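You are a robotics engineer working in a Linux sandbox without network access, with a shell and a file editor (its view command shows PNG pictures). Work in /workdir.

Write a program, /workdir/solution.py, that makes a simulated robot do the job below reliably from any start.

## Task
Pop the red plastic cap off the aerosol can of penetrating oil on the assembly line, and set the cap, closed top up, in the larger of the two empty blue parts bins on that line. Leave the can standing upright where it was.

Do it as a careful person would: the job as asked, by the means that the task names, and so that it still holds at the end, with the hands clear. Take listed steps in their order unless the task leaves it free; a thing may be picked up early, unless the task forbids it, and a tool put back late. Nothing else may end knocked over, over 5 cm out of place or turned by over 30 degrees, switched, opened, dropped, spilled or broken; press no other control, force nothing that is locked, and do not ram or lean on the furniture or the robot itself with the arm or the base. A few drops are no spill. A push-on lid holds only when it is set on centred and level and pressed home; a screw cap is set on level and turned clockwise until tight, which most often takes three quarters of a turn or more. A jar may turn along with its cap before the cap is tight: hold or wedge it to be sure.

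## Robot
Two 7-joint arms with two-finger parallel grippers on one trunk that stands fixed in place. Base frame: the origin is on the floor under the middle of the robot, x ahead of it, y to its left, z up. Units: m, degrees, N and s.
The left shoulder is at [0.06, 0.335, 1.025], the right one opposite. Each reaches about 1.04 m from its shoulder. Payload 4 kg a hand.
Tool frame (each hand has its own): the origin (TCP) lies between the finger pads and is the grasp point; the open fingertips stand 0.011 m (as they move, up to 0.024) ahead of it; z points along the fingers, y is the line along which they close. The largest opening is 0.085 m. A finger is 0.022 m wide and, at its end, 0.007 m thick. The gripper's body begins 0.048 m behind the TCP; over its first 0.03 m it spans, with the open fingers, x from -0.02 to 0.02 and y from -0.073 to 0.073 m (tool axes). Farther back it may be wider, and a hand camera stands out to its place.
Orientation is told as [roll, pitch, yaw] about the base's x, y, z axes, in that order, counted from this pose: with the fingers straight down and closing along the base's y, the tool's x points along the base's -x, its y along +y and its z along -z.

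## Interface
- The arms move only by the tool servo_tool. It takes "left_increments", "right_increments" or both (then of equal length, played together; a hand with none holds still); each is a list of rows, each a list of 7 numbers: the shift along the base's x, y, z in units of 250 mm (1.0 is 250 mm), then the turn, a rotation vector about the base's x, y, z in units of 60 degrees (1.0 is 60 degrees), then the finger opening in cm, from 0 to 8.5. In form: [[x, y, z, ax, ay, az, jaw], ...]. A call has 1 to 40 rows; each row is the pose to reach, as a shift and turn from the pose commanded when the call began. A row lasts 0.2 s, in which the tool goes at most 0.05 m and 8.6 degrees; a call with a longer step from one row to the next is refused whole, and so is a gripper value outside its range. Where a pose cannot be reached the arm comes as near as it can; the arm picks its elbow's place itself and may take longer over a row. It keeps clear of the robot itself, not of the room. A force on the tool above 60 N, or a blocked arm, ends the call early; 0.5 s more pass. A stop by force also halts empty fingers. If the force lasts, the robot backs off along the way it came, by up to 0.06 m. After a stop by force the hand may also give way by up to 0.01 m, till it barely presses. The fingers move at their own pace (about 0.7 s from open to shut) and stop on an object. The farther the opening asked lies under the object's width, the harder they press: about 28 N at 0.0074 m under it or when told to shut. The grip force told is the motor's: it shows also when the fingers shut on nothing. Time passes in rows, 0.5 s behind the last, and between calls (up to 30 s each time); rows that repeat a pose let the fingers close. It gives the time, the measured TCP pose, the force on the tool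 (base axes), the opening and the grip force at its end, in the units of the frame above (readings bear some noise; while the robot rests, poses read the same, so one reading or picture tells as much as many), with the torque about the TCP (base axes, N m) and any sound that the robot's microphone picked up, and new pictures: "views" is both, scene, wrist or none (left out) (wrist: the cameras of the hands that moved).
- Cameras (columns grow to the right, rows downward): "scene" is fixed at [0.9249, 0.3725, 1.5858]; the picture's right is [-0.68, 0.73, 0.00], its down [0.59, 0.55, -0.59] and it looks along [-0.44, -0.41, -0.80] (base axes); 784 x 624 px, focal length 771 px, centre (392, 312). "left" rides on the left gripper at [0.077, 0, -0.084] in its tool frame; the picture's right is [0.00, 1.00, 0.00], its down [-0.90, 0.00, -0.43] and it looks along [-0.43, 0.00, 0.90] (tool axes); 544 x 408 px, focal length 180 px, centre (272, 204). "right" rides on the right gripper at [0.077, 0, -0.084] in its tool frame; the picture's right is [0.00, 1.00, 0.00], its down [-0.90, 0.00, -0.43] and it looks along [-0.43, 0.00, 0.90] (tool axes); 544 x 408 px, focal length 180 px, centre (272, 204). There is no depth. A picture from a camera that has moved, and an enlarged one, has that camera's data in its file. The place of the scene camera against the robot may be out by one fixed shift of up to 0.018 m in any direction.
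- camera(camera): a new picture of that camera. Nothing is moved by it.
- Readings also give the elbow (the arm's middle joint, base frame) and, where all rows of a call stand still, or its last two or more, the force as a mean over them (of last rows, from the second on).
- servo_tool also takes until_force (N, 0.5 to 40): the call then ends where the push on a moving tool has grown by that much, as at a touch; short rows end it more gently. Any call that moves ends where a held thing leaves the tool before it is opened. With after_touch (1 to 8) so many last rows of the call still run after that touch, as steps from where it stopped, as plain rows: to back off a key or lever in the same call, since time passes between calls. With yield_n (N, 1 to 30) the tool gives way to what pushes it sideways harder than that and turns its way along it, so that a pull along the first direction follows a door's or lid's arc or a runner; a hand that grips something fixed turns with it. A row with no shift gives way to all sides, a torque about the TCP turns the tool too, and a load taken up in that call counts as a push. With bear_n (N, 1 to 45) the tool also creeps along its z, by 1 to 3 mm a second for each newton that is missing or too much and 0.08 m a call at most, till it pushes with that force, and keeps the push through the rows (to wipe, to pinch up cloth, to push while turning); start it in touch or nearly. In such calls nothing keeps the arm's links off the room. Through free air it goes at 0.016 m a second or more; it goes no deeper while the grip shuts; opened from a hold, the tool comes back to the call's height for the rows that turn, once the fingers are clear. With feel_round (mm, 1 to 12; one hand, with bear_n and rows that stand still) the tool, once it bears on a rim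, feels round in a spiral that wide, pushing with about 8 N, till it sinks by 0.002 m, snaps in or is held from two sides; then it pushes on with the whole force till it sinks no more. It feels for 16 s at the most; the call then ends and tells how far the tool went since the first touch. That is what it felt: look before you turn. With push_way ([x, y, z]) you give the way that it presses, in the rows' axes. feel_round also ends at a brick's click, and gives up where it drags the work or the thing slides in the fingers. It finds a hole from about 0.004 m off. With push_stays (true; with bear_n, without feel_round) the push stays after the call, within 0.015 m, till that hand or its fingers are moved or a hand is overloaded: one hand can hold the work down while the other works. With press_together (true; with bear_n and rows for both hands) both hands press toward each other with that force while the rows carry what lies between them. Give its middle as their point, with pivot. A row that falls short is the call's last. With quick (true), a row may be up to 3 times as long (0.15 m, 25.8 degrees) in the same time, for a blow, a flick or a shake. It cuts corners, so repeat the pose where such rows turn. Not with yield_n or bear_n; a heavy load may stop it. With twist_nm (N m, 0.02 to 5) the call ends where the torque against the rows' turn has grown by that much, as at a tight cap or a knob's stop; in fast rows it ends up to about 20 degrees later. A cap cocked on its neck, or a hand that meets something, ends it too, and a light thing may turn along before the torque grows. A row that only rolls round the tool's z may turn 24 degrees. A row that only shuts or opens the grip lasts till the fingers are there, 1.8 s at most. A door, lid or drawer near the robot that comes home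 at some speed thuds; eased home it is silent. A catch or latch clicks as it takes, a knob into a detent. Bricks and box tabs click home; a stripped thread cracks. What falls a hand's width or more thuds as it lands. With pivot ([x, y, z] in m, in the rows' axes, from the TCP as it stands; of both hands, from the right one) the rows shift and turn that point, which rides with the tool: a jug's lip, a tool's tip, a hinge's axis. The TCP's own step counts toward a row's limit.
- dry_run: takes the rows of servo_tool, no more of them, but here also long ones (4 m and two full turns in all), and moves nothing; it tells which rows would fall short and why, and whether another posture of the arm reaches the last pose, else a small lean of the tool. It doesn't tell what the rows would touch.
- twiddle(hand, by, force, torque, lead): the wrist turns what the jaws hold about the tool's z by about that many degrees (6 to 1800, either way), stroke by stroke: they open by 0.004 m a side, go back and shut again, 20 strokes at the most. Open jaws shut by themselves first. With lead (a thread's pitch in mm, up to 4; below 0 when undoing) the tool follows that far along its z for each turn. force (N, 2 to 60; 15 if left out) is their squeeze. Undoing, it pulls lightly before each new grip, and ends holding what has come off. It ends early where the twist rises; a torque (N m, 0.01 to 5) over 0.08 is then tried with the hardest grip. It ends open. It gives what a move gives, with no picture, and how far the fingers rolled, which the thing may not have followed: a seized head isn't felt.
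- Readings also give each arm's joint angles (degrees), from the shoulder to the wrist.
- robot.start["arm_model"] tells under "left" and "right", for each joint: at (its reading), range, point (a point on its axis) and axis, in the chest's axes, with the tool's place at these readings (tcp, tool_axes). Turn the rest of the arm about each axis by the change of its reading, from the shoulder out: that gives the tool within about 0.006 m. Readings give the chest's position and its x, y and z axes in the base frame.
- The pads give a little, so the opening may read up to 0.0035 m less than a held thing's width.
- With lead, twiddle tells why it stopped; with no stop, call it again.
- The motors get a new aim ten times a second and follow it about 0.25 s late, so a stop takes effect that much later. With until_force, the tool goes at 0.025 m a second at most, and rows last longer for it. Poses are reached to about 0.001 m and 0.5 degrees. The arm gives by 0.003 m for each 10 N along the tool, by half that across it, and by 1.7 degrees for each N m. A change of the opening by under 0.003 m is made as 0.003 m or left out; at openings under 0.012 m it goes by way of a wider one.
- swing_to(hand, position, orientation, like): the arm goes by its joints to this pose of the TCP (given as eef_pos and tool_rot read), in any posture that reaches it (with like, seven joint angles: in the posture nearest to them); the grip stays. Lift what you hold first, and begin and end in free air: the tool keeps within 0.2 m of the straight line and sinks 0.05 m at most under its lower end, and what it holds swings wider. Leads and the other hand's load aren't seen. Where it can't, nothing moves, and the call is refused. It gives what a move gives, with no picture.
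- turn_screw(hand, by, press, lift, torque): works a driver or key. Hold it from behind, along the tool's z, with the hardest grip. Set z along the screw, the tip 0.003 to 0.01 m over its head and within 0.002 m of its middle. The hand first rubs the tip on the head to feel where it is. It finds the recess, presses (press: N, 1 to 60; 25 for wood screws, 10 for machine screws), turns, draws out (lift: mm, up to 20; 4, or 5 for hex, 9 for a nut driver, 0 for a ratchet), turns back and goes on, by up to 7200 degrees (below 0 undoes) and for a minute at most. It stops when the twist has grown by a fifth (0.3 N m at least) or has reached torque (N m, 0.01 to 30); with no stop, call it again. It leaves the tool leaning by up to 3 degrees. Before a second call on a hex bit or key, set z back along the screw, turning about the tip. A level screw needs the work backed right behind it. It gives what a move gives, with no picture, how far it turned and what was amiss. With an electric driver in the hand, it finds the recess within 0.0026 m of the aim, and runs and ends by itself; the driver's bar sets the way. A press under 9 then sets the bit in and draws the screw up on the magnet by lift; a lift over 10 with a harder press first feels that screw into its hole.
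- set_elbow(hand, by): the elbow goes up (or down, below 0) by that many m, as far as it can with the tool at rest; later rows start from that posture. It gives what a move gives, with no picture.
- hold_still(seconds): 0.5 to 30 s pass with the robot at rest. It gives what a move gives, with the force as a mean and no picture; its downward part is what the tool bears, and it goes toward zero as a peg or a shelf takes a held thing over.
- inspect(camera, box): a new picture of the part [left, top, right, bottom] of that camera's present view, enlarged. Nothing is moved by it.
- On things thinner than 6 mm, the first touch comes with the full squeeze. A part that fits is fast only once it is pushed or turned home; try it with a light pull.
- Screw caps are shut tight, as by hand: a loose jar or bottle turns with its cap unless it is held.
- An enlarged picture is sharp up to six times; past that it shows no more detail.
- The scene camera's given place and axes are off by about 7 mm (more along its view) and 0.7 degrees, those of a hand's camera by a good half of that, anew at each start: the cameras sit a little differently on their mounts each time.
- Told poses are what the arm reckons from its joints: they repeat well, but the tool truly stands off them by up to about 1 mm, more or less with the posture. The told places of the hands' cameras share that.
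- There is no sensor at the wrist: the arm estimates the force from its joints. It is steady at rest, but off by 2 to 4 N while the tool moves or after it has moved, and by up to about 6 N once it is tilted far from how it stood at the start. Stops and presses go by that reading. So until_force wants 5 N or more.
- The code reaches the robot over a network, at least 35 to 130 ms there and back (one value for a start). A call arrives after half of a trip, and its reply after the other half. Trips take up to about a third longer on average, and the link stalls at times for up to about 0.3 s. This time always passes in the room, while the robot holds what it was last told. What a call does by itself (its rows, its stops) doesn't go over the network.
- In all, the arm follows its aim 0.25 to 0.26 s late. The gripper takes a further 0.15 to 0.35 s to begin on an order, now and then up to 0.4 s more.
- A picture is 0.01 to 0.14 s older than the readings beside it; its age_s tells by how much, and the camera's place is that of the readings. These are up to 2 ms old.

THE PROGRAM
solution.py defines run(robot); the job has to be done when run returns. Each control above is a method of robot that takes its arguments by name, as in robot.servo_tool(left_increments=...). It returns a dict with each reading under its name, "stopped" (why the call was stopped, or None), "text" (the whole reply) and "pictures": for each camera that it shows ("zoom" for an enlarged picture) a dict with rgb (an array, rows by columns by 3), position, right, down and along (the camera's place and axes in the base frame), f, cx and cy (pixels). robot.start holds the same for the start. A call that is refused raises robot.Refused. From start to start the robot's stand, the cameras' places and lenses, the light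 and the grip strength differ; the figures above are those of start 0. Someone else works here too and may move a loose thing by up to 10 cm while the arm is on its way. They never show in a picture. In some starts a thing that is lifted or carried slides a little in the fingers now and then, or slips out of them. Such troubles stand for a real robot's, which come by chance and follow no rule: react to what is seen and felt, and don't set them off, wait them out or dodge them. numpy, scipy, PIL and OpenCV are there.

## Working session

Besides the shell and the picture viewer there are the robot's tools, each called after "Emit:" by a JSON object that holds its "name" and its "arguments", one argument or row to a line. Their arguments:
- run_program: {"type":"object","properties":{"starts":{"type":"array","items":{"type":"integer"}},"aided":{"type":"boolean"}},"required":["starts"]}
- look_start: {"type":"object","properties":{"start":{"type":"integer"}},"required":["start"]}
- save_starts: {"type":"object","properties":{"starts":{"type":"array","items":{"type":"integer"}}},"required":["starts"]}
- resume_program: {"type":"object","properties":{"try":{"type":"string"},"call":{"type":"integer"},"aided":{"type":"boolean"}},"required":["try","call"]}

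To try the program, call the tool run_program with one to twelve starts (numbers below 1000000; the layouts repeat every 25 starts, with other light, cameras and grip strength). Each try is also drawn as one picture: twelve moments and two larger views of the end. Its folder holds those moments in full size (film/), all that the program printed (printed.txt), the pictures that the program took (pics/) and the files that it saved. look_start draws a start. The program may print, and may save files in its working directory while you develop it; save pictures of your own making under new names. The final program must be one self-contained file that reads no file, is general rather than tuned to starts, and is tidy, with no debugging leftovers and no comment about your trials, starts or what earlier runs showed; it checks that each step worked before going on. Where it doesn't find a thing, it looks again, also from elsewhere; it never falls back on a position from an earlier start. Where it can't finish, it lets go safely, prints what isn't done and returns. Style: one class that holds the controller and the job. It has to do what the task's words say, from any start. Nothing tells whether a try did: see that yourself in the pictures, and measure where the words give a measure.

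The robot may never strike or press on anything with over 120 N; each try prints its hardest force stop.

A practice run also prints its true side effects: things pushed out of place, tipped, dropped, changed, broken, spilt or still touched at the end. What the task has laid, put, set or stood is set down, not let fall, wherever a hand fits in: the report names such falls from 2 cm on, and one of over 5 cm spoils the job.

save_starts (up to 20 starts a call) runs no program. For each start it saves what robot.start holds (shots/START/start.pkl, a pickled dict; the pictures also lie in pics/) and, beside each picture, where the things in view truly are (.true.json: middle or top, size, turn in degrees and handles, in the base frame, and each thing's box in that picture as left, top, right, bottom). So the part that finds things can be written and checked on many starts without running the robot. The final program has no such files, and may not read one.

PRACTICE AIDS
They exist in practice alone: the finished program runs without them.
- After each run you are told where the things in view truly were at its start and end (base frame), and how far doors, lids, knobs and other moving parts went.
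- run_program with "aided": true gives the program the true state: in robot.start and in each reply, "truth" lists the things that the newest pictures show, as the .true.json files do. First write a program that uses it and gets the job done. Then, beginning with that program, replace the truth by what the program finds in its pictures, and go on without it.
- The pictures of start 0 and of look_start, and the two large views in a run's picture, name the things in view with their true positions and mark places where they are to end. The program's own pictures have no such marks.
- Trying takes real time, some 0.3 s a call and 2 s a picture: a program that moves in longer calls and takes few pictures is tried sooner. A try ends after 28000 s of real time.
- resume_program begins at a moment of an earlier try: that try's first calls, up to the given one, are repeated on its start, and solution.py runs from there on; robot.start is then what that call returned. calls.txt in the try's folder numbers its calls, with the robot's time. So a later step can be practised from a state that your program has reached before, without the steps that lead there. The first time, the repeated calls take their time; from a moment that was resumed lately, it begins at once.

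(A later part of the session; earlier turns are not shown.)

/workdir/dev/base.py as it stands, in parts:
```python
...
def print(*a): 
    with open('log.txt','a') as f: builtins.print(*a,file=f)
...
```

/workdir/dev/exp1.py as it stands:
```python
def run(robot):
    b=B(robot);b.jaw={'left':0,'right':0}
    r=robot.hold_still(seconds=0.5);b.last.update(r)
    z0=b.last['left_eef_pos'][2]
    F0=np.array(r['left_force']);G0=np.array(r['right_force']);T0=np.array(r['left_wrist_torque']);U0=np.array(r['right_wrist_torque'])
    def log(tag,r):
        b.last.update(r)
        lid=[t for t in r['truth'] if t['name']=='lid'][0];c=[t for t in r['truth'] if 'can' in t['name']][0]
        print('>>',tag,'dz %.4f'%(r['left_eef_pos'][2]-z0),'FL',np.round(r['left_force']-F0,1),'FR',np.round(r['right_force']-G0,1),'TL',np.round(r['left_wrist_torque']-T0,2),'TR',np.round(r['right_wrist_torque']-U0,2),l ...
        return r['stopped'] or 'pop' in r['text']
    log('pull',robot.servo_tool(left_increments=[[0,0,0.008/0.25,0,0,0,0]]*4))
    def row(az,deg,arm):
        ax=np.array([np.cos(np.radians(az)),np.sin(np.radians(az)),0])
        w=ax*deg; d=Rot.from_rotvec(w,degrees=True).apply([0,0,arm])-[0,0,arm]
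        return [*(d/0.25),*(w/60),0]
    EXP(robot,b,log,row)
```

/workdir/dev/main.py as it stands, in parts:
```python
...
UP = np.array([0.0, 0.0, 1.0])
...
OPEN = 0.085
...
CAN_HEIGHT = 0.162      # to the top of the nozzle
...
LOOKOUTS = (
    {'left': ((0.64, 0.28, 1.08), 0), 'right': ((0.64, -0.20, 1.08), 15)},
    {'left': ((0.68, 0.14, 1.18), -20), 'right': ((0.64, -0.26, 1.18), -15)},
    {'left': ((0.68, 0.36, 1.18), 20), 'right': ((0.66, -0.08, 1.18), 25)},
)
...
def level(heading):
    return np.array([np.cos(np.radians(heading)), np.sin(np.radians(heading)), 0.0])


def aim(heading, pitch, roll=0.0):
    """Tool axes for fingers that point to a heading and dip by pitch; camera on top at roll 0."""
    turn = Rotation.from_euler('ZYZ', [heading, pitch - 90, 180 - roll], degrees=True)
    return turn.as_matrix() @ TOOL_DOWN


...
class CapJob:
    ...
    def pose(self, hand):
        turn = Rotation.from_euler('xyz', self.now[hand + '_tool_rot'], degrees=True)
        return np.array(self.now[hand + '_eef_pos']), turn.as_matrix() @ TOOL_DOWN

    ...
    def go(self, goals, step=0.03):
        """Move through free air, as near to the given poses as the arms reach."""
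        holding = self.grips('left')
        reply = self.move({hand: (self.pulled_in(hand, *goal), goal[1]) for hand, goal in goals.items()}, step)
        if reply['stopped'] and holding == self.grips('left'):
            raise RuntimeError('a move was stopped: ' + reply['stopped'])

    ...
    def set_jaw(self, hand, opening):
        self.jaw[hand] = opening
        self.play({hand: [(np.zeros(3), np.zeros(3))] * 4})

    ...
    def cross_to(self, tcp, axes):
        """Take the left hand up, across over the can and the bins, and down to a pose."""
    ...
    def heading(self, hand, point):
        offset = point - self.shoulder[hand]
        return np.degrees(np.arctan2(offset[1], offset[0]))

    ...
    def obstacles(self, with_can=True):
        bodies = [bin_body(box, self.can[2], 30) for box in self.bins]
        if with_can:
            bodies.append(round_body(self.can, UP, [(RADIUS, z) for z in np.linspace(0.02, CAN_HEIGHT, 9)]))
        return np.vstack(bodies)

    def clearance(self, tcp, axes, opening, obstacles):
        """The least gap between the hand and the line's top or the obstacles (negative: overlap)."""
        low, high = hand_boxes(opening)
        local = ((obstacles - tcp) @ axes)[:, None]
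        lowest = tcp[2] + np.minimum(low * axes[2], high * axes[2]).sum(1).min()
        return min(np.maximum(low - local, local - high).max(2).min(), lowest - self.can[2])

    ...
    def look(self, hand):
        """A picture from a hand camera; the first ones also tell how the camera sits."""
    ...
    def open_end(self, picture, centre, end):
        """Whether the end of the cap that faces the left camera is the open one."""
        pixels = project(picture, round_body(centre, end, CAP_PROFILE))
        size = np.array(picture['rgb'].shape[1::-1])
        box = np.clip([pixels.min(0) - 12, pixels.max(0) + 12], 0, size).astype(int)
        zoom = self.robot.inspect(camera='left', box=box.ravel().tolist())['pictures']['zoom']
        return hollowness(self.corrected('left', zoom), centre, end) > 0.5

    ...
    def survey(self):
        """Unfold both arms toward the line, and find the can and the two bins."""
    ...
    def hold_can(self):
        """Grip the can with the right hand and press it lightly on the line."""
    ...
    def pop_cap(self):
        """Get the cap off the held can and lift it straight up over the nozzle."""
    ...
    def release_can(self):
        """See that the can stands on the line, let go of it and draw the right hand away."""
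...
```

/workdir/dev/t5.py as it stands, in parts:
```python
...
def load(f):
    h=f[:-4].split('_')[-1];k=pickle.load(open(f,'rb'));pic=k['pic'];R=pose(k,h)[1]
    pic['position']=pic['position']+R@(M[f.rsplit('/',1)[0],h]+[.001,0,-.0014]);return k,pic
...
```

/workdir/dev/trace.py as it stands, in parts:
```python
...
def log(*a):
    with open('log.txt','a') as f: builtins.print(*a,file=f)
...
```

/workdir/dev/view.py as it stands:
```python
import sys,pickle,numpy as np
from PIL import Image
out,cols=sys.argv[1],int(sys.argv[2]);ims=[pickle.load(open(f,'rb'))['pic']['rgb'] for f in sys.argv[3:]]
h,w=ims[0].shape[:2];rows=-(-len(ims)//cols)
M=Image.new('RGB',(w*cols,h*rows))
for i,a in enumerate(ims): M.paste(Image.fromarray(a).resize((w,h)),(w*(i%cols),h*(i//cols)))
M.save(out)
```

```bash
cd /workdir && sed -n 305,580p dev/main.py
```

```text
        for _ in range(3):
            before = self.pose(hand)[0][2]
            if before > tcp[2] + 0.02:
                self.move({hand: (tcp + 0.012 * UP, axes)}, 0.005, until_force=6)
            if self.pose(hand)[0][2] <= tcp[2] + 0.02:
                self.move({hand: (tcp - 0.012 * UP, axes)}, 0.003, until_force=5)
            height = self.pose(hand)[0][2]
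            if height < tcp[2] + 0.003 or height > before - 0.0015 or not self.grips(hand):
                break
        return height - tcp[2]

    def to_lookout(self, lookout, hands=HANDS):
        self.go({hand: (np.array(lookout[hand][0]), aim(lookout[hand][1], 45)) for hand in hands})

    def cross_to(self, tcp, axes):
        """Take the left hand up, across over the can and the bins, and down to a pose."""
        tcp_now, axes_now = self.pose('left')
        height = self.can[2] + CAN_HEIGHT + 0.08
        if tcp_now[2] < height - 0.02:
            self.go({'left': (np.r_[tcp_now[:2], height], axes_now)})
        above = np.r_[tcp[:2], max(height, tcp[2])]
        if axes_now[2, 0] < 0 or axes[2, 0] < 0:
            # A wrist that is rolled far turns by way of its middle position.
            self.go({'left': ((self.pose('left')[0] + above) / 2, aim(self.heading('left', above), 45))})
        self.go({'left': (above, axes)})
        if tcp[2] < height:
            self.go({'left': (tcp, axes)}, 0.02)

    # ------------------------------------------------------------ reach and room

    def heading(self, hand, point):
        offset = point - self.shoulder[hand]
        return np.degrees(np.arctan2(offset[1], offset[0]))

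    def wrist(self, hand, tcp, axes):
        """The wrist's place, counted from the shoulder."""
        return tcp - self.hand_length * axes[:, 2] - self.shoulder[hand]

    def reaches(self, hand, tcp, axes):
        """Whether the arm gets there, with its wrist clear of the machine at the robot's left."""
        wrist = self.wrist(hand, tcp, axes)
        return np.linalg.norm(wrist) <= self.arm_span and (hand == 'right' or wrist[1] < 0.17)

    def pulled_in(self, hand, tcp, axes):
        """The TCP, drawn level toward the shoulder if it lies out of reach."""
        wrist = self.wrist(hand, tcp, axes)
        excess = np.hypot(*wrist[:2]) - np.sqrt(max(self.arm_span ** 2 - wrist[2] ** 2, 0))
        return tcp - max(excess, 0) * unit(wrist * [1, 1, 0])

    def obstacles(self, with_can=True):
        bodies = [bin_body(box, self.can[2], 30) for box in self.bins]
        if with_can:
            bodies.append(round_body(self.can, UP, [(RADIUS, z) for z in np.linspace(0.02, CAN_HEIGHT, 9)]))
        return np.vstack(bodies)

    def clearance(self, tcp, axes, opening, obstacles):
        """The least gap between the hand and the line's top or the obstacles (negative: overlap)."""
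        low, high = hand_boxes(opening)
        local = ((obstacles - tcp) @ axes)[:, None]
        lowest = tcp[2] + np.minimum(low * axes[2], high * axes[2]).sum(1).min()
        return min(np.maximum(low - local, local - high).max(2).min(), lowest - self.can[2])

    # ------------------------------------------------------------ seeing

    def corrected(self, hand, picture):
        picture = {key: np.asarray(picture[key])
                   for key in ('rgb', 'position', 'right', 'down', 'along', 'f', 'cx', 'cy')}
        picture['position'] = picture['position'] + self.pose(hand)[1] @ self.mount[hand]
        return picture

    def look(self, hand):
        """A picture from a hand camera; the first ones also tell how the camera sits."""
        picture = self.corrected(hand, self.robot.camera(camera=hand)['pictures'][hand])
        if len(self.pad_pictures[hand]) < 3 and self.now[hand + '_gripper_width'] > OPEN - 0.0005:
            self.pad_pictures[hand].append(picture)
            tcp, axes = self.pose(hand)
            error = mount_error(self.pad_pictures[hand], tcp, axes)
            self.mount[hand] += error
            picture['position'] = picture['position'] + axes @ error
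        return picture

    def seated_cap(self, hands):
        """The centre of the cap on the can as these cameras see it, or None."""
        seen = []
        for hand in hands:
            picture = self.look(hand)
            for patch in patches(picture, 'red')[:6]:
                centre, misfit = locate_cap(patch)
                if self.can is None:
                    expected = np.linalg.norm(centre - self.shoulder['left']) < 1.15 and 0.7 < centre[2] < 1.25
                else:
                    offset = centre - self.can - CAP_SEAT * UP
                    expected = np.linalg.norm(offset) < 0.25 and abs(offset[2]) < 0.025
                if expected and misfit < 0.02 and patch['whole'] > 0.4:
                    seen.append((patch['area'] * patch['whole'], centre))
                    break
        if not seen or np.ptp([centre for _, centre in seen], axis=0).max() > 0.03:
            return None
        return np.average([centre for _, centre in seen], 0, [weight for weight, _ in seen])

    def track_can(self, hands):
        """Update the can's place; returns how far it is from where it was thought, or None."""
        centre = self.seated_cap(hands)
        if centre is None:
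            return None
        foot = centre - CAP_SEAT * UP
        moved = 0.0 if self.can is None else np.linalg.norm((foot - self.can)[:2])
        self.can = foot
        return moved

    def find_bins(self, pictures):
        """Measure the empty blue bins that stand on the line near the can."""
        table, found = self.can[2], []
        for picture in pictures:
            for patch in patches(picture, 'blue')[:5]:
                middle = at_height(picture, patch['middle'], table + 0.04)
                if np.linalg.norm(middle - self.can) > 0.8 or patch['filled'] < 0.9 or patch['whole'] < 0.4:
                    continue
                box, misfit = fit([patch], lambda box: bin_body(box, table),
                                  [*middle[:2], 0, 0.15, 0.2, 0.07], [0.1, 0.1, 60, 0.1, 0.1, 0.01])
                if misfit < 0.025 and 0.08 < min(box[3:5]) and max(box[3:5]) < 0.45 and 0.03 < box[5] < 0.14:
                    found.append((patch['area'] * patch['whole'], box))
        for _, box in sorted(found, key=lambda item: -item[0]):
            if all(np.linalg.norm(box[:2] - known[:2]) > 0.11 for known in self.bins):
                self.bins.append(box)
        self.bins.sort(key=lambda box: -box[3] * box[4])

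    def track_bin(self, picture):
        """Update the larger bin's place; returns how far it has moved, or None if it is not seen."""
        box, table = self.bins[0], self.can[2]
        for patch in patches(picture, 'blue')[:3]:
            middle = at_height(picture, patch['middle'], table + 0.04)[:2]
            distances = [np.linalg.norm(middle - known[:2]) for known in self.bins]
            if np.argmin(distances) or distances[0] > 0.25:
                continue
            for guess in (box[:3], np.r_[middle, box[2]]):
                place, misfit = fit([patch], lambda p: bin_body(np.r_[p, box[3:]], table), guess, [0.02, 0.02, 15])
                if misfit < 0.015:
                    self.bins[0] = np.r_[place, box[3:]]
                    return np.linalg.norm(place[:2] - box[:2])
        return None

    def track_held_cap(self, picture):
        """Update where the cap sits in the left fingers, in case it has slid."""
        tcp, axes = self.pose('left')
        offset, top = self.held
        for patch in patches(picture, 'red')[:1]:
            centre, misfit = locate_cap(patch, axes @ top)
            if misfit < 0.015 and np.linalg.norm(centre - tcp - axes @ offset) < 0.03:
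                self.held = (centre - tcp) @ axes, top

    def can_foot(self):
        """The outline of the can's lower part, where its label is red."""
        return round_body(self.can, UP, [(RADIUS + 0.006, -0.004), (RADIUS + 0.006, 0.062)])

    def label_share(self):
        """How much of the place of the can's foot looks red to the right camera."""
        picture = self.look('right')
        foot = convex(project(picture, self.can_foot()))
        red = sum(patch['area'] for patch in patches(picture, 'red') if outside(foot, patch['middle'][None])[0] < 0)
        return red / cv2.contourArea(foot.astype(np.float32))

    def spot_cap(self, picture):
        """The cap's centre and axis, without telling its ends apart, and its patch; or None."""
        fits = []
        for patch in patches(picture, 'red', self.can_foot())[:4]:
            centre, misfit = locate_cap(patch)
            if misfit < 0.05 and np.linalg.norm(centre - self.can - CAP_SEAT * UP) < 0.035:
                return centre, UP, patch
            middle = at_height(picture, patch['middle'], self.can[2] + 0.03)
            if np.linalg.norm(middle - self.can) > 0.9 or patch['whole'] < 0.3:
                continue
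            for lean, heading in ((0, 0), (90, 0), (90, 45), (90, 90), (90, 135)):
                def cap(p):
                    axis = Rotation.from_euler('yz', [lean + p[3], heading + p[4]], degrees=True).apply(UP)
                    return p[:3] + cap_depth(axis) * UP, axis
                p, misfit = fit([patch], lambda p: round_body(*cap(p), CAP_PROFILE),
                                [*middle[:2], self.can[2] + 0.001, 0, 0], [0.1, 0.1, 0.002, 1, 40])
                fits.append((misfit + 0.02 * (1 - patch['whole']), misfit, *cap(p), patch))
        fits = [item for item in fits if item[1] < 0.025]
        return min(fits, key=lambda item: item[0])[2:] if fits else None

    def search_cap(self):
        """Look for the cap from where the left hand is, then from the lookouts."""
        seen = self.spot_cap(self.look('left'))
        for lookout in LOOKOUTS:
            if seen is None:
                self.cross_to(np.array(lookout['left'][0]), aim(lookout['left'][1], 45))
                self.to_lookout(lookout)
                seen = self.spot_cap(self.look('left')) or self.spot_cap(self.look('right'))
        if seen is None:
            raise RuntimeError('the cap is not to be seen on the line')
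        return seen[:2]

    def find_cap(self):
        """The pose of the cap once it lies still, with its closed end told from its open one."""
        centre, axis = self.search_cap()
        for side in (1, -1, 1, -1, 0, 0):
            if self.on_can(centre):
                return centre, UP
            heading = self.heading('left', centre)
            aside = axis * [1, 1, 0] * np.sign(axis @ (self.shoulder['left'] - [0, 0.1, 0] - centre)) * 0.17 * side
            aside -= level(heading) * max(aside @ level(heading), 0)
            tcp = np.r_[(centre + aside - 0.08 * level(heading))[:2], self.can[2] + CAN_HEIGHT + 0.07]
            tcp[1] = min(tcp[1], self.shoulder['left'][1] + 0.15)
            self.cross_to(tcp, aim(self.heading('left', tcp), 45))
            picture = self.look('left')
            self.track_bin(picture)
            seen = self.spot_cap(picture)
            if seen is None:
                centre, axis = self.search_cap()
                continue
            still = np.linalg.norm(seen[0] - centre) < 0.015
            centre, axis, patch = seen
            toward = unit(picture['position'] - centre)
            end = axis * np.sign(axis @ toward)
            if still and end @ toward > 0.3 and patch['whole'] > 0.5:
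                return centre, -end if self.open_end(picture, centre, end) else end
        raise RuntimeError('the cap cannot be seen well enough to pick it up')

    def open_end(self, picture, centre, end):
        """Whether the end of the cap that faces the left camera is the open one."""
        pixels = project(picture, round_body(centre, end, CAP_PROFILE))
        size = np.array(picture['rgb'].shape[1::-1])
        box = np.clip([pixels.min(0) - 12, pixels.max(0) + 12], 0, size).astype(int)
        zoom = self.robot.inspect(camera='left', box=box.ravel().tolist())['pictures']['zoom']
        return hollowness(self.corrected('left', zoom), centre, end) > 0.5

    def on_can(self, centre):
        return centre[2] > self.can[2] + CAP_SEAT - 0.04

    def in_bin(self, centre):
        x, y, yaw, length, width, _ = self.bins[0]
        offset = centre - [x, y, 0]
        return abs(offset @ level(yaw)) < length / 2 and abs(offset @ level(yaw + 90)) < width / 2

    # ------------------------------------------------------------ planning

    def plan_can_grip(self):
        """A nearly level grip on the can's lower part, from the side away from the left hand."""
        obstacles, options = self.obstacles(with_can=False), []
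        for turn, pitch, height in itertools.product((12, 6, 18, 0, 24, -8), (15, 10, 20), (0.05, 0.06, 0.07)):
            tcp, axes = self.can + height * UP, aim(self.heading('right', self.can) + turn, pitch)
            if self.reaches('right', tcp, axes):
                room = min(self.clearance(tcp - back * axes[:, 2], axes, OPEN, obstacles) for back in (0, 0.06, 0.12))
                options.append((min(room, 0.012), tcp, axes))
        if not options or max(option[0] for option in options) < 0.002:
            raise RuntimeError('the right hand cannot get at the can')
        return max(options, key=lambda option: option[0])[1:]

    def plan_cap_grip(self):
        """The steepest grip on the seated cap with which it can be lifted and set in the bin."""
        tcp = self.can + (CAP_SEAT + CAP_GRIP) * UP
        goal = np.r_[self.bins[0][:2], self.can[2] + CAP_HEIGHT / 2 + CAP_GRIP]
        goal -= 0.003 * level(self.heading('left', goal))
        for pitch in np.arange(56, 14, -0.5):
            axes = aim(self.heading('left', tcp), pitch)
            if self.reaches('left', tcp + 0.055 * UP, axes) and (
                    pitch <= 40 or self.reaches('left', goal, aim(self.heading('left', goal), pitch))):
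                return tcp, axes
        raise RuntimeError('the left hand cannot get at the cap')

    def plan_bin_pose(self, offset, top):
        """The hand pose that stands a cap held like this in the bin with most room, or None."""
        x, y, yaw, length, width, _ = self.bins[0]
        middle = np.array([x, y, self.can[2] + BIN_FLOOR])
        heading, obstacles, options = self.heading('left', middle), self.obstacles(), []
        pitch = np.degrees(np.arctan2(-top[2], top[0]))
        for turn, tilt, ahead in itertools.product((0, -10, 10), (0, -3, 3, -6, 6), np.arange(-0.02, 0.021, 0.002)):
            axes, move = aim(heading + turn, pitch + tilt), ahead * level(heading)
            tcp = middle + move + cap_depth(axes @ top) * UP - axes @ offset
            spare = min(length / 2 - abs(move @ level(yaw)), width / 2 - abs(move @ level(yaw + 90)))
            if spare > BIN_TAPER + RADIUS and self.reaches('left', tcp, axes):
                room = self.clearance(tcp, axes, OPEN, obstacles)
                score = min(room, 0.01) - 0.001 * abs(tilt) - 0.0001 * abs(turn) - 0.1 * abs(ahead)
                if room > -0.004:
```

```bash
cd /workdir && cat runs/019_start8/log.txt | cut -c1-330; python dev/view.py /tmp/a.png 2 runs/019_start8/019_left.pkl runs/019_start8/020_left.pkl runs/019_start8/021_left.pkl runs/019_start8/022_zoom.pkl
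```

```text
   pic 1 left
   pic 2 right
track_can [['left', 'right']] -> 0.0 (0.9s) [0.8934, 0.0912, 0.7747]
   pic 3 left
   pic 4 right
find_bins [['{..}', '{..}']] -> None (0.3s) [[0.9543, 0.4092, 0.019, 0.1611, 0.2419, 0.0804], [1.0179, -0.1436, 0.6477, 0.1231, 0.1715, 0.0659]]
plan_can_grip [] -> [[0.8934, 0.0912, 0.8247], 'R(p15 h39 x0.97 y-0.00)'] (0.1s)
   play t=22.8 right 12 [0.7876, 0.0067, 0.8612] R(p15 h39 x0.97 y-0.01) F [-0.4, 0.8, 1.6] w 0.0851 q7 19.4   [('lid', [0.89, 0.09, 0.933], 0, 0.0), ('pen', [0.89, 0.09, 0.861], 0, 0.0)]
   pic 5 left
   pic 6 right
track_can [['left', 'right']] -> 0.0041 (1.0s) [0.8898, 0.0893, 0.7786]
   pic 7 right
label_share [] -> 0.2085 (0.1s)
   play t=26.1 right 5 [0.8374, 0.0466, 0.8467] R(p15 h39 x0.97 y0.00) F [-1.8, 0.4, 0.4] w 0.0851 q7 17.2   [('lid', [0.89, 0.09, 0.933], 0, 0.0), ('pen', [0.89, 0.09, 0.861], 0, 0.0)]
   pic 8 left
   pic 9 right
track_can [['left', 'right']] -> 0.0024 (0.3s) [0.8921, 0.0889, 0.7731]
   play t=28.4 right 5 [0.8925, 0.0897, 0.8224] R(p15 h38 x0.97 y0.00) F [-1.2, -0.3, 1.0] w 0.0851 q7 13.1   [('lid', [0.89, 0.09, 0.933], 0, 0.0), ('pen', [0.89, 0.09, 0.861], 0, 0.0)]
   pic 10 left
track_can [['left']] -> 0.0007 (0.1s) [0.8915, 0.0891, 0.7745]
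   play t=30.7 right 4 [0.8924, 0.0892, 0.8236] R(p15 h39 x0.97 y-0.00) F [-1.2, -0.1, 4.9] w 0.0656 q7 12.8   [('lid', [0.892, 0.089, 0.933], 0, -2.0), ('pen', [0.892, 0.089, 0.861], 0, -2.0)]
   play t=32.0 right 3 [0.8931, 0.0894, 0.8236] R(p14 h39 x0.97 y-0.00) F [-3.6, -2.4, 11.0] w 0.0656 q7 12.7   [('lid', [0.893, 0.089, 0.933], 0, -2.0), ('pen', [0.893, 0.089, 0.861], 0, -2.0)]
   play t=33.8 left 6 [0.8598, 0.0988, 0.9927] R(p56 h-16 x0.56 y-0.00) F [1.3, -2.7, 3.9] w 0.0851 q7 0.8   [('lid', [0.893, 0.089, 0.933], 0, -2.0), ('pen', [0.893, 0.089, 0.861], 0, -2.0)]
   pic 11 left
track_can [['left']] -> 0.0013 (0.1s) [0.8923, 0.0882, 0.7781]
   play t=35.5 left 4 [0.8924, 0.0884, 0.9467] R(p56 h-17 x0.56 y0.00) F [1.7, -2.3, 2.8] w 0.0851 q7 0.8   [('lid', [0.893, 0.089, 0.933], 0, -2.0), ('pen', [0.893, 0.089, 0.861], 0, -2.0)]
   pic 12 left
track_can [['left']] -> 0.0002 (0.1s) [0.8922, 0.0882, 0.7785]
   play t=37.6 left 4 [0.8919, 0.0888, 0.9453] R(p56 h-16 x0.56 y0.00) F [0.6, 0.1, 2.1] w 0.0653 q7 0.7   [('lid', [0.893, 0.089, 0.933], 0, -2.0), ('pen', [0.893, 0.089, 0.861], 0, -2.0)]
   play t=39.8 left 8 [0.8924, 0.0886, 0.9453] R(p56 h-16 x0.56 y0.00) F [2.9, -1.3, -3.7] w 0.0653 q7 0.7   [('lid', [0.894, 0.089, 0.933], 0, -2.0), ('pen', [0.894, 0.089, 0.861], 0, -2.0)]
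   play t=41.8 left 6 [0.8919, 0.0878, 0.9582] R(p56 h-17 x0.56 y0.01) F [2.2, -1.6, 2.8] w 0.0653 q7 0.6 pop  [('lid', [0.894, 0.088, 0.946], 0, -2.0), ('pen', [0.893, 0.089, 0.861], 0, -2.0)]
work_cap_loose [] -> True (0.0s)
   play t=43.3 left 4 [0.8916, 0.0887, 0.9989] R(p56 h-16 x0.56 y0.00) F [3.8, -2.2, 1.8] w 0.0653 q7 0.5   [('lid', [0.893, 0.089, 0.986], 0, -2.0), ('pen', [0.894, 0.089, 0.861], 0, -2.0)]
   pic 13 left
track_held_cap ['{..}'] -> None (0.1s) [[-0.0072, 0.0006, 0.0118], [0.5621, 0.0014, -0.8271]]
track_bin ['{..}'] -> 0.0061 (0.1s) [[0.9483, 0.4105, -0.9982, 0.1611, 0.2419, 0.0804], [1.0179, -0.1436, 0.6477, 0.1231, 0.1715, 0.0659]]
plan_bin_pose [[-0.0072, 0.0006, 0.0118], [0.5621, 0.0014, -0.8271]] -> [[0.9424, 0.4106, 0.82], 'R(p59 h5 x0.52 y-0.00)'] (0.2s)
   play t=45.9 left 7 [0.9026, 0.242, 1.0002] R(p59 h6 x0.52 y-0.01) F [1.2, -2.0, 1.0] w 0.0646 q7 -13.3   [('lid', [0.902, 0.243, 0.988], 1, 17.0), ('pen', [0.894, 0.089, 0.861], 0, -2.0)]
   pic 14 left
track_held_cap ['{..}'] -> None (0.1s) [[-0.0098, 0.0001, 0.0113], [0.5621, 0.0014, -0.8271]]
track_bin ['{..}'] -> 0.0069 (0.1s) [[0.949, 0.4036, -0.4008, 0.1611, 0.2419, 0.0804], [1.0179, -0.1436, 0.6477, 0.1231, 0.1715, 0.0659]]
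plan_bin_pose [[-0.0098, 0.0001, 0.0113], [0.5621, 0.0014, -0.8271]] -> [[0.9435, 0.4033, 0.8209], 'R(p59 h5 x0.52 y-0.00)'] (0.2s)
   play t=49.1 left 10 [0.9304, 0.4013, 0.9182] R(p58 h5 x0.52 y0.00) F [-0.1, -2.7, 0.7] w 0.0646 q7 0.5   [('lid', [0.927, 0.402, 0.907], 4, 16.0), ('pen', [0.893, 0.089, 0.861], 0, -2.0)]
   pic 15 left
track_held_cap ['{..}'] -> None (0.1s) [[-0.0139, -0.0001, 0.0103], [0.5621, 0.0014, -0.8271]]
track_bin ['{..}'] -> 0.0036 (0.1s) [[0.9526, 0.4036, 0.0757, 0.1611, 0.2419, 0.0804], [1.0179, -0.1436, 0.6477, 0.1231, 0.1715, 0.0659]]
plan_bin_pose [[-0.0139, -0.0001, 0.0103], [0.5621, 0.0014, -0.8271]] -> [[0.9463, 0.403, 0.8208], 'R(p56 h5 x0.56 y-0.00)'] (0.1s)
   play t=50.4 left 1 [0.9451, 0.4034, 0.9205] R(p56 h4 x0.56 y0.00) F [1.1, -1.2, 0.9] w 0.0646 q7 0.6   [('lid', [0.942, 0.404, 0.909], 7, 16.0), ('pen', [0.893, 0.089, 0.861], 0, -2.0)]
   pic 16 left
track_held_cap ['{..}'] -> None (0.1s) [[-0.0147, 0.0005, 0.0119], [0.5621, 0.0014, -0.8271]]
track_bin ['{..}'] -> None (0.1s) [[0.9526, 0.4036, 0.0757, 0.1611, 0.2419, 0.0804], [1.0179, -0.1436, 0.6477, 0.1231, 0.1715, 0.0659]]
plan_bin_pose [[-0.0147, 0.0005, 0.0119], [0.5621, 0.0014, -0.8271]] -> [[0.9481, 0.4037, 0.8226], 'R(p56 h5 x0.56 y-0.00)'] (0.1s)
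   play t=52.6 left 4 [0.9296, 0.4028, 0.9798] R(p56 h4 x0.56 y0.00) F [0.9, -1.9, 0.3] w 0.0646 q7 0.6   [('lid', [0.927, 0.403, 0.968], 7, 16.0), ('pen', [0.893, 0.089, 0.861], 0, -2.0)]
   pic 17 left
track_held_cap ['{..}'] -> None (0.1s) [[-0.0137, 0.0005, 0.0102], [0.5621, 0.0014, -0.8271]]
track_bin ['{..}'] -> 0.0058 (0.1s) [[0.9475, 0.4062, -0.0267, 0.1611, 0.2419, 0.0804], [1.0179, -0.1436, 0.6477, 0.1231, 0.1715, 0.0659]]
plan_bin_pose [[-0.0137, 0.0005, 0.0102], [0.5621, 0.0014, -0.8271]] -> [[0.9419, 0.4063, 0.822], 'R(p59 h5 x0.52 y-0.00)'] (0.2s)
   play t=55.1 left 6 [0.9347, 0.4056, 0.8967] R(p59 h5 x0.52 y-0.00) F [0.8, -2.9, 0.3] w 0.0646 q7 0.4   [('lid', [0.931, 0.406, 0.885], 4, 16.0), ('pen', [0.893, 0.089, 0.861], 0, -2.0)]
   play t=58.4 left 13 [0.9418, 0.4055, 0.8325] R(p59 h5 x0.52 y-0.00) F [2.3, -1.9, 1.4] w 0.0646 q7 0.4   [('lid', [0.938, 0.406, 0.821], 4, 16.0), ('pen', [0.893, 0.089, 0.861], 0, -2.0)]
   play t=60.8 left 8 [0.9419, 0.4064, 0.8193] R(p59 h5 x0.52 y0.00) F [-0.4, -2.3, 1.7] w 0.0646 q7 0.6  stopped in row 8 (left hand): the force on the tool changed by as much [('lid', [0.939, 0.407, 0.808], 4, 16.0), ('pen', [0.893, 0.089, 0.861], 0, -3.0)]
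lower ['left', [0.9419, 0.4063, 0.822], 'R(p59 h5 x0.52 y-0.00)'] -> -0.0027 (0.0s)
   play t=62.7 left 4 [0.942, 0.4064, 0.8194] R(p59 h5 x0.52 y0.00) F [0.2, -2.3, 1.0] w 0.0848 q7 0.6   [('lid', [0.939, 0.407, 0.806], 0, 16.0), ('pen', [0.893, 0.089, 0.861], 0, -3.0)]
   play t=64.6 left 6 [0.9345, 0.406, 0.8879] R(p59 h5 x0.52 y0.00) F [1.4, -0.9, 1.7] w 0.0848 q7 0.6   [('lid', [0.939, 0.407, 0.806], 0, 16.0), ('pen', [0.893, 0.089, 0.861], 0, -3.0)]
deliver [] -> True (2.0s)
   play t=65.9 right 3 [0.8942, 0.0896, 0.8276] R(p14 h39 x0.97 y-0.00) F [-2.5, -0.3, -3.3] w 0.0653 q7 12.6   [('lid', [0.939, 0.407, 0.806], 0, 16.0), ('pen', [0.894, 0.089, 0.865], 0, -3.0)]
   play t=67.9 right 4 [0.8942, 0.0892, 0.8289] R(p14 h39 x0.97 y-0.00) F [-0.7, 0.9, 1.2] w 0.0851 q7 12.6   [('lid', [0.939, 0.407, 0.806], 0, 16.0), ('pen', [0.895, 0.089, 0.861], 0, -4.0)]
   play t=70.3 right 8 [0.7877, 0.0052, 0.864] R(p14 h39 x0.97 y-0.00) F [-0.9, -1.0, 0.9] w 0.0851 q7 18.8   [('lid', [0.939, 0.407, 0.806], 0, 16.0), ('pen', [0.895, 0.089, 0.861], 0, -4.0)]
   pic 18 right
label_share [] -> 0.2083 (0.1s)
   play t=74.4 right 12 [0.6406, -0.1996, 1.0798] R(p45 h15 x0.71 y0.00) F [0.4, 0.4, 0.3] w 0.0851 q7 8.0   [('lid', [0.939, 0.407, 0.806], 0, 16.0), ('pen', [0.895, 0.089, 0.861], 0, -4.0)]
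   pic 19 left
spot_cap ['{..}'] -> [[0.9372, 0.4058, 0.7994], [0.0005, -0.0, 1.0], '{..}'] (0.2s)
   play t=76.5 left 5 [0.8983, 0.4021, 1.02] R(p59 h5 x0.52 y0.00) F [0.3, -2.2, 0.2] w 0.0848 q7 0.4   [('lid', [0.939, 0.407, 0.806], 0, 16.0), ('pen', [0.895, 0.089, 0.861], 0, -4.0)]
   play t=78.2 left 3 [0.8573, 0.3987, 1.0211] R(p45 h4 x0.71 y0.00) F [1.4, -2.2, 1.7] w 0.0848 q7 2.1   [('lid', [0.939, 0.407, 0.806], 0, 16.0), ('pen', [0.895, 0.089, 0.861], 0, -4.0)]
   play t=79.0 left 1 [0.8576, 0.4002, 1.0114] R(p45 h5 x0.70 y-0.00) F [0.4, -2.4, 1.1] w 0.0848 q7 1.2   [('lid', [0.939, 0.407, 0.806], 0, 16.0), ('pen', [0.895, 0.089, 0.861], 0, -4.0)]
   pic 20 left
track_bin ['{..}'] -> 0.0014 (0.1s) [[0.9483, 0.4074, 0.1193, 0.1611, 0.2419, 0.0804], [1.0179, -0.1436, 0.6477, 0.1231, 0.1715, 0.0659]]
spot_cap ['{..}'] -> [[0.9467, 0.4069, 0.7848], [-0.1721, -0.0169, 0.9849], '{..}'] (0.2s)
   play t=80.4 left 1 [0.867, 0.4, 1.0194] R(p45 h5 x0.71 y0.00) F [1.6, -2.1, 1.9] w 0.0848 q7 1.1   [('lid', [0.939, 0.407, 0.806], 0, 16.0), ('pen', [0.895, 0.089, 0.861], 0, -4.0)]
   play t=81.4 left 1 [0.8669, 0.4004, 1.0112] R(p45 h4 x0.71 y0.00) F [1.7, -1.4, 1.3] w 0.0848 q7 2.1   [('lid', [0.939, 0.407, 0.806], 0, 16.0), ('pen', [0.895, 0.089, 0.861], 0, -4.0)]
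   pic 21 left
track_bin ['{..}'] -> 0.0002 (0.1s) [[0.9481, 0.4075, 0.2926, 0.1611, 0.2419, 0.0804], [1.0179, -0.1436, 0.6477, 0.1231, 0.1715, 0.0659]]
spot_cap ['{..}'] -> [[0.9459, 0.4071, 0.7839], [-0.1358, -0.0174, 0.9906], '{..}'] (0.2s)
   pic 22 zoom
open_end ['{..}', [0.9459, 0.4071, 0.7839], [-0.1358, -0.0174, 0.9906]] -> False (0.0s)
find_cap [] -> [[0.9459, 0.4071, 0.7839], [-0.1358, -0.0174, 0.9906]] (0.9s)
END [('lid', [0.939, 0.407, 0.806], 0, 16.0), ('pen', [0.895, 0.089, 0.861], 0, -4.0), ('par', [0.95, 0.409, 0.817], 0, 0.0)] {'left': [0.0043, -0.0003, -0.0093], 'right': [0.0015, 0.0014, -0.007]}
```

View /tmp/a.png

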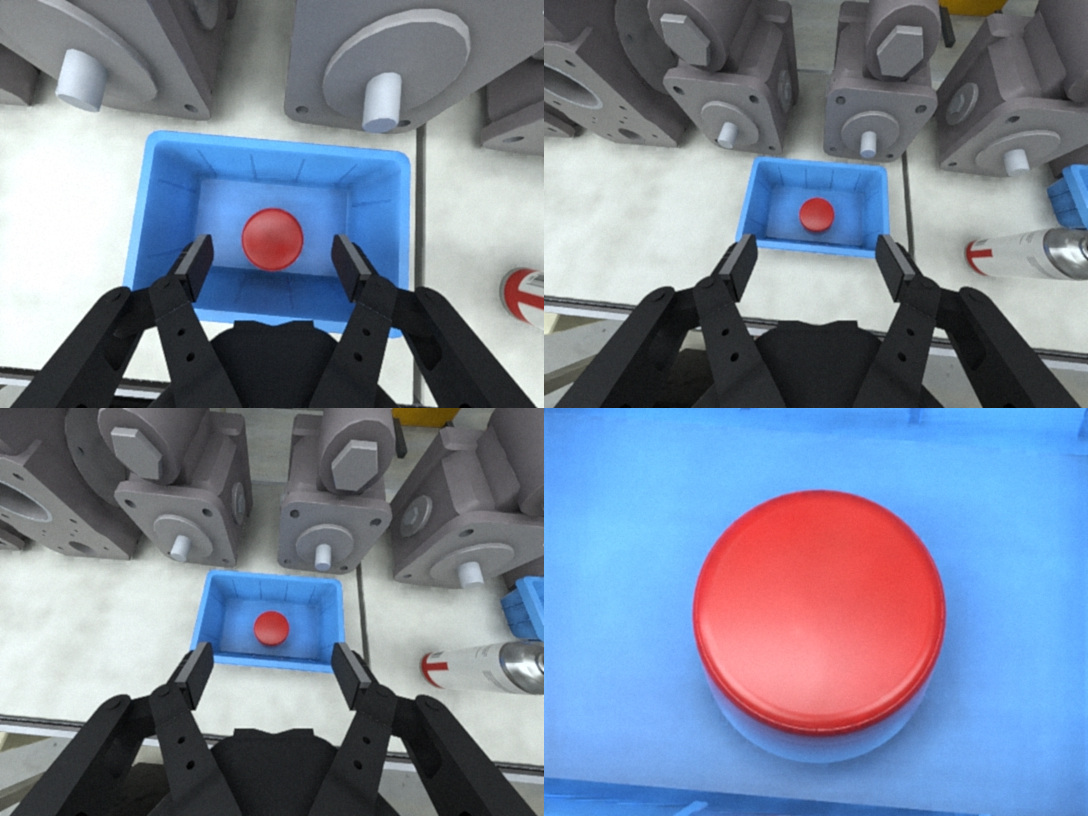

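```bash
cd /workdir && ls dev && cat dev/t6.py && python - <<'E'
import pickle,glob
f=sorted(glob.glob('runs/017_start17/*.pkl'));print(f)
d=pickle.load(open(f[3],'rb'));print(d.keys());print(d['truth'] if 'truth' in d else None); print(d['state'].keys())
E
```

```text
base.py
capdata.pkl
exp1.py
exp2.py
exp3.py
exp4.py
exp5.py
g.png
geo.py
m.png
main.py
mk.sh
mont.py
mount.pkl
o.png
t1.py
t2.py
t3.py
t4.py
t5.py
t6.py
trace.py
view.py
vis.py
import sys,glob,pickle,time,itertools;sys.path.insert(0,'dev')
from vis import *
from t2 import pose
from PIL import Image
M=pickle.load(open('dev/mount.pkl','rb'))
def boxes(w):
    tip=0.011+0.013*(1-(w/0.085)**2);h=w/2
    B=[([-.02,-h-.031,-.09],[.02,h+.031,-.035]),([-.038,-.045,-.3],[.038,.045,-.09]),([-.055,-.02,-.128],[0,.02,-.088]),([0,-.03,-.13],[.1,.03,-.07])]
    for s in(-1,1):
        for x,t,z0,z1 in((.011,.008,tip-.038,tip),(.014,.02,-.035,tip-.015)):
            y=sorted([s*h,s*(h+t)]);B.append(([-x,y[0],z0],[x,y[1],z1]))
    return np.array(B)
tiles=[]
for n in('side','r90','r-90'):
    k=pickle.load(open(f'runs/018_start7/{n}.pkl','rb'));pic=k['pic']
    pic['position']=pic['position']+pose(k,'right')[1]@(M['runs/016_start7','right']+[.001,0,-.0014])
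    p,R=pose(k,'left');c=project(pic,(p-0.08*R[:,2])[None])[0].astype(int);x0,y0=max(c[0]-65,0),max(c[1]-70,0)
    im=cv2.resize(pic['rgb'][y0:y0+140,x0:x0+130],None,fx=4,fy=4,interpolation=cv2.INTER_CUBIC);raw=im.copy()
    for lo,hi in boxes(0.066):
        P=np.array(list(itertools.product(*zip(lo,hi))))
        cv2.polylines(im,[hull_of((project(pic,p+P@R.T)-[x0,y0])*4).astype(np.int32)],True,(0,255,0),1)
    tiles.append(np.vstack([raw,im]))
Image.fromarray(np.hstack(tiles)).save('dev/m.png')
['runs/017_start17/a_survey_left.pkl', 'runs/017_start17/a_survey_right.pkl', 'runs/017_start17/b_pre_left.pkl', 'runs/017_start17/b_pre_right.pkl', 'runs/017_start17/h_up_left.pkl', 'runs/017_start17/i_over_left.pkl', 'runs/017_start17/j_above_left.pkl', 'runs/017_start17/l_end_left.pkl', 'runs/017_start17/l_end_right.pkl']
dict_keys(['pic', 'truth', 'state'])
[{'name': 'penetrating oil can', 'centre': [0.89, 0.09, 0.861], 'size': [0.066, 0.066, 0.162], 'yaw': 0.0, 'tilt': 0, 'foot_top_z': [0.78, 0.941]}, {'name': 'lid', 'centre': [0.89, 0.09, 0.933], 'size': [0.066, 0.066, 0.046], 'yaw': 0.0, 'tilt': 0, 'foot_top_z': [0.91, 0.956]}, {'name': 'parts bin', 'centre': [1.015, -0.145, 0.81], 'size': [0.125, 0.17, 0.06], 'yaw': 0.0, 'tilt': 0, 'foot_top_z': [0.78, 0.84]}, {'name': 'parts bin', 'centre': [0.95, 0.409, 0.817], 'size': [0.16, 0.24, 0.075], 'yaw': 0.0, 'tilt': 0, 'foot_top_z': [0.78, 0.855]}, {'name': 'pump body', 'centre': [1.154, 0.071, 0.907], 'size': [0.164, 0.25, 0.255], 'yaw': -93.0, 'tilt': 0, 'foot_top_z': [0.78, 1.035]}]
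dict_keys(['stopped', 'text', 'clock', 'left_eef_pos', 'left_tool_rot', 'left_force', 'left_wrist_torque', 'left_gripper_width', 'left_grip_force', 'left_joint angles', 'left_elbow', 'right_eef_pos', 'right_tool_rot', 'right_force', 'right_wrist_torque', 'right_gripper_width', 'right_grip_force', 'right_joint angles', 'right_elbow', 'chest position', 'chest axes', 'truth', 'arm_model', "left joints allow a turn about the tool's z of", "right joints allow a turn about the tool's z of"])
```

```bash
cd /workdir && cat dev/mk.sh; cat > dev/drop1.py <<'E'

class Job(CapJob):
    def do_job(self):
        rng=np.random.default_rng(int(np.asarray(self.robot.start['pictures']['scene']['rgb']).sum()))
        self.survey();self.hold_can();self.pop_cap()
        tcp,axes=self.pose('left')
        mode=rng.choice(['side','side','down','down','up'])
        inbin=rng.random()<0.35
        p=np.r_[self.bins[0][:2],0] if inbin else self.can+[rng.uniform(-0.03,0.04),rng.uniform(0.11,0.14),0]
        p[2]=tcp[2]
        h=self.heading('left',p)
        self.go({'left':(p,aim(h,40))})
        roll={'side':90,'down':160,'up':0}[mode]*rng.choice([-1,1])
        ax=aim(h+rng.uniform(-25,25),25 if mode=='down' else 40,roll)
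        self.go({'left':(p,ax)})
        z=self.can[2]+0.04
        while self.clearance(np.r_[p[:2],z],ax,OPEN,self.obstacles())<0.015: z+=0.005
        self.go({'left':(np.r_[p[:2],z],ax)},0.02)
        log('DROP',mode,inbin,roll,z)
        self.set_jaw('left',OPEN);self.held=None
        self.cross_to(np.array(LOOKOUTS[0]['left'][0]),aim(0,45))
        self.release_can()
        def lid():
            self.look('left');return np.array(self.T['lid']['centre'])
        c=lid();self.look('right')
        for dy,back in ((0.17,0.08),(0,0.08),(-0.17,0.08),(0,0.2)):
            h=self.heading('left',c)
            tcp=np.r_[(c+[0,dy,0]-back*level(h))[:2],self.can[2]+CAN_HEIGHT+0.08];tcp[1]=min(tcp[1],0.485)
            self.go({'left':(tcp,aim(self.heading('left',tcp),45))})
            pic=self.look('left');c=np.array(self.T['lid']['centre'])
            self.open_end(pic,c,UP)
E
cat dev/main.py dev/trace.py dev/drop1.py > solution.py
```

```text
cd /workdir; cat dev/base.py dev/exp1.py > solution.py; cat >> solution.py <<E
def EXP(robot,b,log,row):
    for k in range(10):
        if log('az $1 %d'%(k+1),robot.servo_tool(left_increments=[row($1,t,0.037) for t in (1,1,1)])): return
E
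```

Emit:
{"name": "run_program", "arguments": {
  "starts": [0,1,2,3,4,5,6,9,11,13,15,17],
  "aided": true
}}

```text
start 0: the program ran to its end; ended at 80 s after 51 calls; force stops 0; side effects: none; picture: runs/020_start0/film.png
truly, at the start (base frame, m): penetrating oil can middle [0.84, 0.09, 0.861], turned 0.0 degrees
truly, at the end (base frame, m): penetrating oil can middle [0.843, 0.088, 0.861], turned -3.0 degrees; parts bin middle [0.9, 0.409, 0.817], turned 0.0 degrees; lid middle [0.933, 0.346, 0.815], turned 93.0 degrees; parts bin middle [0.965, -0.145, 0.81], turned 0.0 degrees; assembly line stop button middle [0.565, -0.49, 0.765], slid to 0.0 (shut 0.0, open 0.01); pump body middle [1.118, 0.321, 0.907], turned -93.0 degrees
truly, parts that move: assembly line stop button slides from 0 (shut) to 10 (open) mm: 0 at the start, 0 to 0 on the way, 0 at the end
Done: the cap stands closed top up in the larger bin.

start 1: the program ran to its end; ended at 83 s after 51 calls; force stops 0; side effects: none; picture: runs/020_start1/film.png
truly, at the start (base frame, m): penetrating oil can middle [0.94, 0.09, 0.861], turned 0.0 degrees
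truly, at the end (base frame, m): penetrating oil can middle [0.94, 0.09, 0.861], turned 0.0 degrees; parts bin middle [1.0, 0.409, 0.817], turned 0.0 degrees; lid middle [1.097, 0.233, 0.812], turned -57.0 degrees; pump body middle [1.218, 0.321, 0.907], turned -93.0 degrees; pump body middle [1.204, 0.071, 0.907], turned -93.0 degrees; assembly line stop button middle [0.665, -0.49, 0.765], slid to 0.0 (shut 0.0, open 0.01)
truly, parts that move: assembly line stop button slides from 0 (shut) to 10 (open) mm: 0 at the start, 0 to 0 on the way, 0 at the end
Done: the cap stands closed top up in the larger bin.

start 2: the program ran to its end; ended at 83 s after 50 calls; force stops 0; side effects: none; picture: runs/020_start2/film.png
truly, at the start (base frame, m): penetrating oil can middle [0.89, 0.09, 0.861], turned 0.0 degrees; marking machine head middle [0.465, 0.699, 0.972], slid to 0.0 (shut -0.007, open 0.022)
truly, at the end (base frame, m): 
truly, parts that move: marking machine head slides from -7 (shut) to 22 (open) mm: 0 at the start, 0 to 0 on the way, 0 at the end; assembly line stop button slides from 0 (shut) to 10 (open) mm: 0 at the start, 0 to 0 on the way, 0 at the end
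Done: the cap stands closed top up in the larger bin.

start 3: the program ran to its end; ended at 73 s after 50 calls; force stops 0; side effects: none; picture: runs/020_start3/film.png
truly, at the start (base frame, m): penetrating oil can middle [0.84, 0.09, 0.861], turned 0.0 degrees
truly, at the end (base frame, m): penetrating oil can middle [0.841, 0.09, 0.861], turned -2.0 degrees; parts bin middle [0.9, 0.409, 0.817], turned 0.0 degrees; lid middle [1.016, 0.203, 0.813], turned 2.0 degrees; pump body middle [1.118, 0.321, 0.907], turned -93.0 degrees; pump body middle [1.104, 0.071, 0.907], turned -93.0 degrees; parts bin middle [0.965, -0.145, 0.81], turned 0.0 degrees
truly, parts that move: assembly line stop button slides from 0 (shut) to 10 (open) mm: 0 at the start, 0 to 0 on the way, 0 at the end
Done: the cap stands closed top up in the larger bin.

start 4: the program ran to its end; ended at 87 s after 53 calls; force stops 0; side effects: none; picture: runs/020_start4/film.png
truly, at the start (base frame, m): penetrating oil can middle [0.94, 0.09, 0.861], turned 0.0 degrees
truly, at the end (base frame, m): penetrating oil can middle [0.942, 0.088, 0.861], turned -1.0 degrees; parts bin middle [1.0, 0.409, 0.817], turned 0.0 degrees; lid middle [1.028, 0.477, 0.815], turned -92.0 degrees; assembly line stop button middle [0.665, -0.49, 0.765], slid to 0.0 (shut 0.0, open 0.01)
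truly, parts that move: assembly line stop button slides from 0 (shut) to 10 (open) mm: 0 at the start, 0 to 0 on the way, 0 at the end; marking machine head slides from -7 (shut) to 22 (open) mm: 0 at the start, 0 to 0 on the way, 0 at the end
Done: the cap stands closed top up in the larger bin.

start 5: the program ran to its end; ended at 81 s after 51 calls; force stops 0; side effects: none; picture: runs/020_start5/film.png
truly, at the start (base frame, m): penetrating oil can middle [0.89, 0.09, 0.861], turned 0.0 degrees
truly, at the end (base frame, m): penetrating oil can middle [0.893, 0.088, 0.861], turned -2.0 degrees; lid middle [0.963, 0.265, 0.813], turned -119.0 degrees; parts bin middle [0.95, 0.409, 0.817], turned 0.0 degrees
truly, parts that move: assembly line stop button slides from 0 (shut) to 10 (open) mm: 0 at the start, 0 to 0 on the way, 0 at the end
Done: the cap stands closed top up in the larger bin.

start 6: the program ran to its end; ended at 79 s after 50 calls; force stops 0; side effects: none; picture: runs/020_start6/film.png
truly, at the start (base frame, m): penetrating oil can middle [0.84, 0.09, 0.861], turned 0.0 degrees
truly, at the end (base frame, m): penetrating oil can middle [0.842, 0.09, 0.861], turned -1.0 degrees; parts bin middle [0.9, 0.409, 0.817], turned 0.0 degrees; lid middle [0.929, 0.411, 0.816], turned -102.0 degrees; parts bin middle [0.965, -0.145, 0.81], turned 0.0 degrees; marking machine head middle [0.415, 0.699, 0.972], slid to 0.0 (shut -0.007, open 0.022); pump body middle [1.118, 0.321, 0.907], turned -93.0 degrees
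truly, parts that move: assembly line stop button slides from 0 (shut) to 10 (open) mm: 0 at the start, 0 to 0 on the way, 0 at the end; marking machine head slides from -7 (shut) to 22 (open) mm: 0 at the start, 0 to 0 on the way, 0 at the end
Done: the cap stands closed top up in the larger bin.

start 9: the program ran to its end; ended at 73 s after 50 calls; force stops 0; side effects: none; picture: runs/020_start9/film.png
truly, at the start (base frame, m): penetrating oil can middle [0.84, 0.09, 0.861], turned 0.0 degrees
truly, at the end (base frame, m): penetrating oil can middle [0.841, 0.091, 0.861], turned -1.0 degrees; parts bin middle [0.9, 0.409, 0.817], turned 0.0 degrees; lid middle [0.998, 0.196, 0.803], turned 149.0 degrees; pump body middle [1.118, 0.321, 0.907], turned -93.0 degrees; pump body middle [1.104, 0.071, 0.907], turned -93.0 degrees; parts bin middle [0.965, -0.145, 0.81], turned 0.0 degrees; assembly line stop button middle [0.565, -0.49, 0.765], slid to 0.0 (shut 0.0, open 0.01)
truly, parts that move: assembly line stop button slides from 0 (shut) to 10 (open) mm: 0 at the start, 0 to 0 on the way, 0 at the end
Done: the cap stands closed top up in the larger bin.

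start 11: the program ran to its end; ended at 64 s after 36 calls; force stops 0; side effects: none; picture: runs/020_start11/film.png
truly, at the start (base frame, m): penetrating oil can middle [0.89, 0.09, 0.861], turned 0.0 degrees
truly, at the end (base frame, m): penetrating oil can middle [0.892, 0.093, 0.861], turned -5.0 degrees; lid middle [0.811, 0.315, 0.803], turned 62.0 degrees; parts bin middle [0.95, 0.409, 0.817], turned 0.0 degrees; pump body middle [1.154, 0.071, 0.907], turned -93.0 degrees; pump body middle [1.168, 0.321, 0.907], turned -93.0 degrees; parts bin middle [1.015, -0.145, 0.81], turned 0.0 degrees
truly, parts that move: assembly line stop button slides from 0 (shut) to 10 (open) mm: 0 at the start, 0 to 0 on the way, 0 at the end
Not done: the cap is off the can but not set in the bin; a move was stopped: stopped in row 8 (left hand): the arm was blocked (upper arm on something outside); the commanded pose is now the measured one.

start 13: the program ran to its end; ended at 85 s after 54 calls; force stops 0; side effects: none; picture: runs/020_start13/film.png
truly, at the start (base frame, m): penetrating oil can middle [0.89, 0.09, 0.861], turned 0.0 degrees
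truly, at the end (base frame, m): penetrating oil can middle [0.891, 0.09, 0.861], turned -2.0 degrees; parts bin middle [0.95, 0.409, 0.817], turned 0.0 degrees; lid middle [0.979, 0.426, 0.816], turned -100.0 degrees; marking machine head middle [0.465, 0.699, 0.972], slid to 0.0 (shut -0.007, open 0.022)
truly, parts that move: assembly line stop button slides from 0 (shut) to 10 (open) mm: 0 at the start, 0 to 0 on the way, 0 at the end; marking machine head slides from -7 (shut) to 22 (open) mm: 0 at the start, 0 to 0 on the way, 0 at the end
Done: the cap stands closed top up in the larger bin.

start 15: the program ran to its end; ended at 85 s after 53 calls; force stops 0; side effects: none; picture: runs/020_start15/film.png
truly, at the start (base frame, m): penetrating oil can middle [0.89, 0.09, 0.861], turned 0.0 degrees
truly, at the end (base frame, m): penetrating oil can middle [0.893, 0.088, 0.861], turned -2.0 degrees; parts bin middle [0.95, 0.409, 0.817], turned 0.0 degrees; lid middle [0.985, 0.477, 0.816], turned -92.0 degrees; marking machine head middle [0.465, 0.699, 0.972], slid to 0.0 (shut -0.007, open 0.022)
truly, parts that move: assembly line stop button slides from 0 (shut) to 10 (open) mm: 0 at the start, 0 to 0 on the way, 0 at the end; marking machine head slides from -7 (shut) to 22 (open) mm: 0 at the start, 0 to 0 on the way, 0 at the end
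Done: the cap stands closed top up in the larger bin.

start 17: the program ran to its end; ended at 78 s after 51 calls; force stops 0; side effects: none; picture: runs/020_start17/film.png
truly, at the start (base frame, m): penetrating oil can middle [0.89, 0.09, 0.861], turned 0.0 degrees
truly, at the end (base frame, m): penetrating oil can middle [0.891, 0.09, 0.861], turned -1.0 degrees; parts bin middle [0.95, 0.409, 0.817], turned 0.0 degrees; lid middle [0.972, 0.382, 0.806], turned 139.0 degrees; assembly line stop button middle [0.615, -0.49, 0.765], slid to 0.0 (shut 0.0, open 0.01)
truly, parts that move: assembly line stop button slides from 0 (shut) to 10 (open) mm: 0 at the start, 0 to 0 on the way, 0 at the end
Done: the cap stands closed top up in the larger bin.
```

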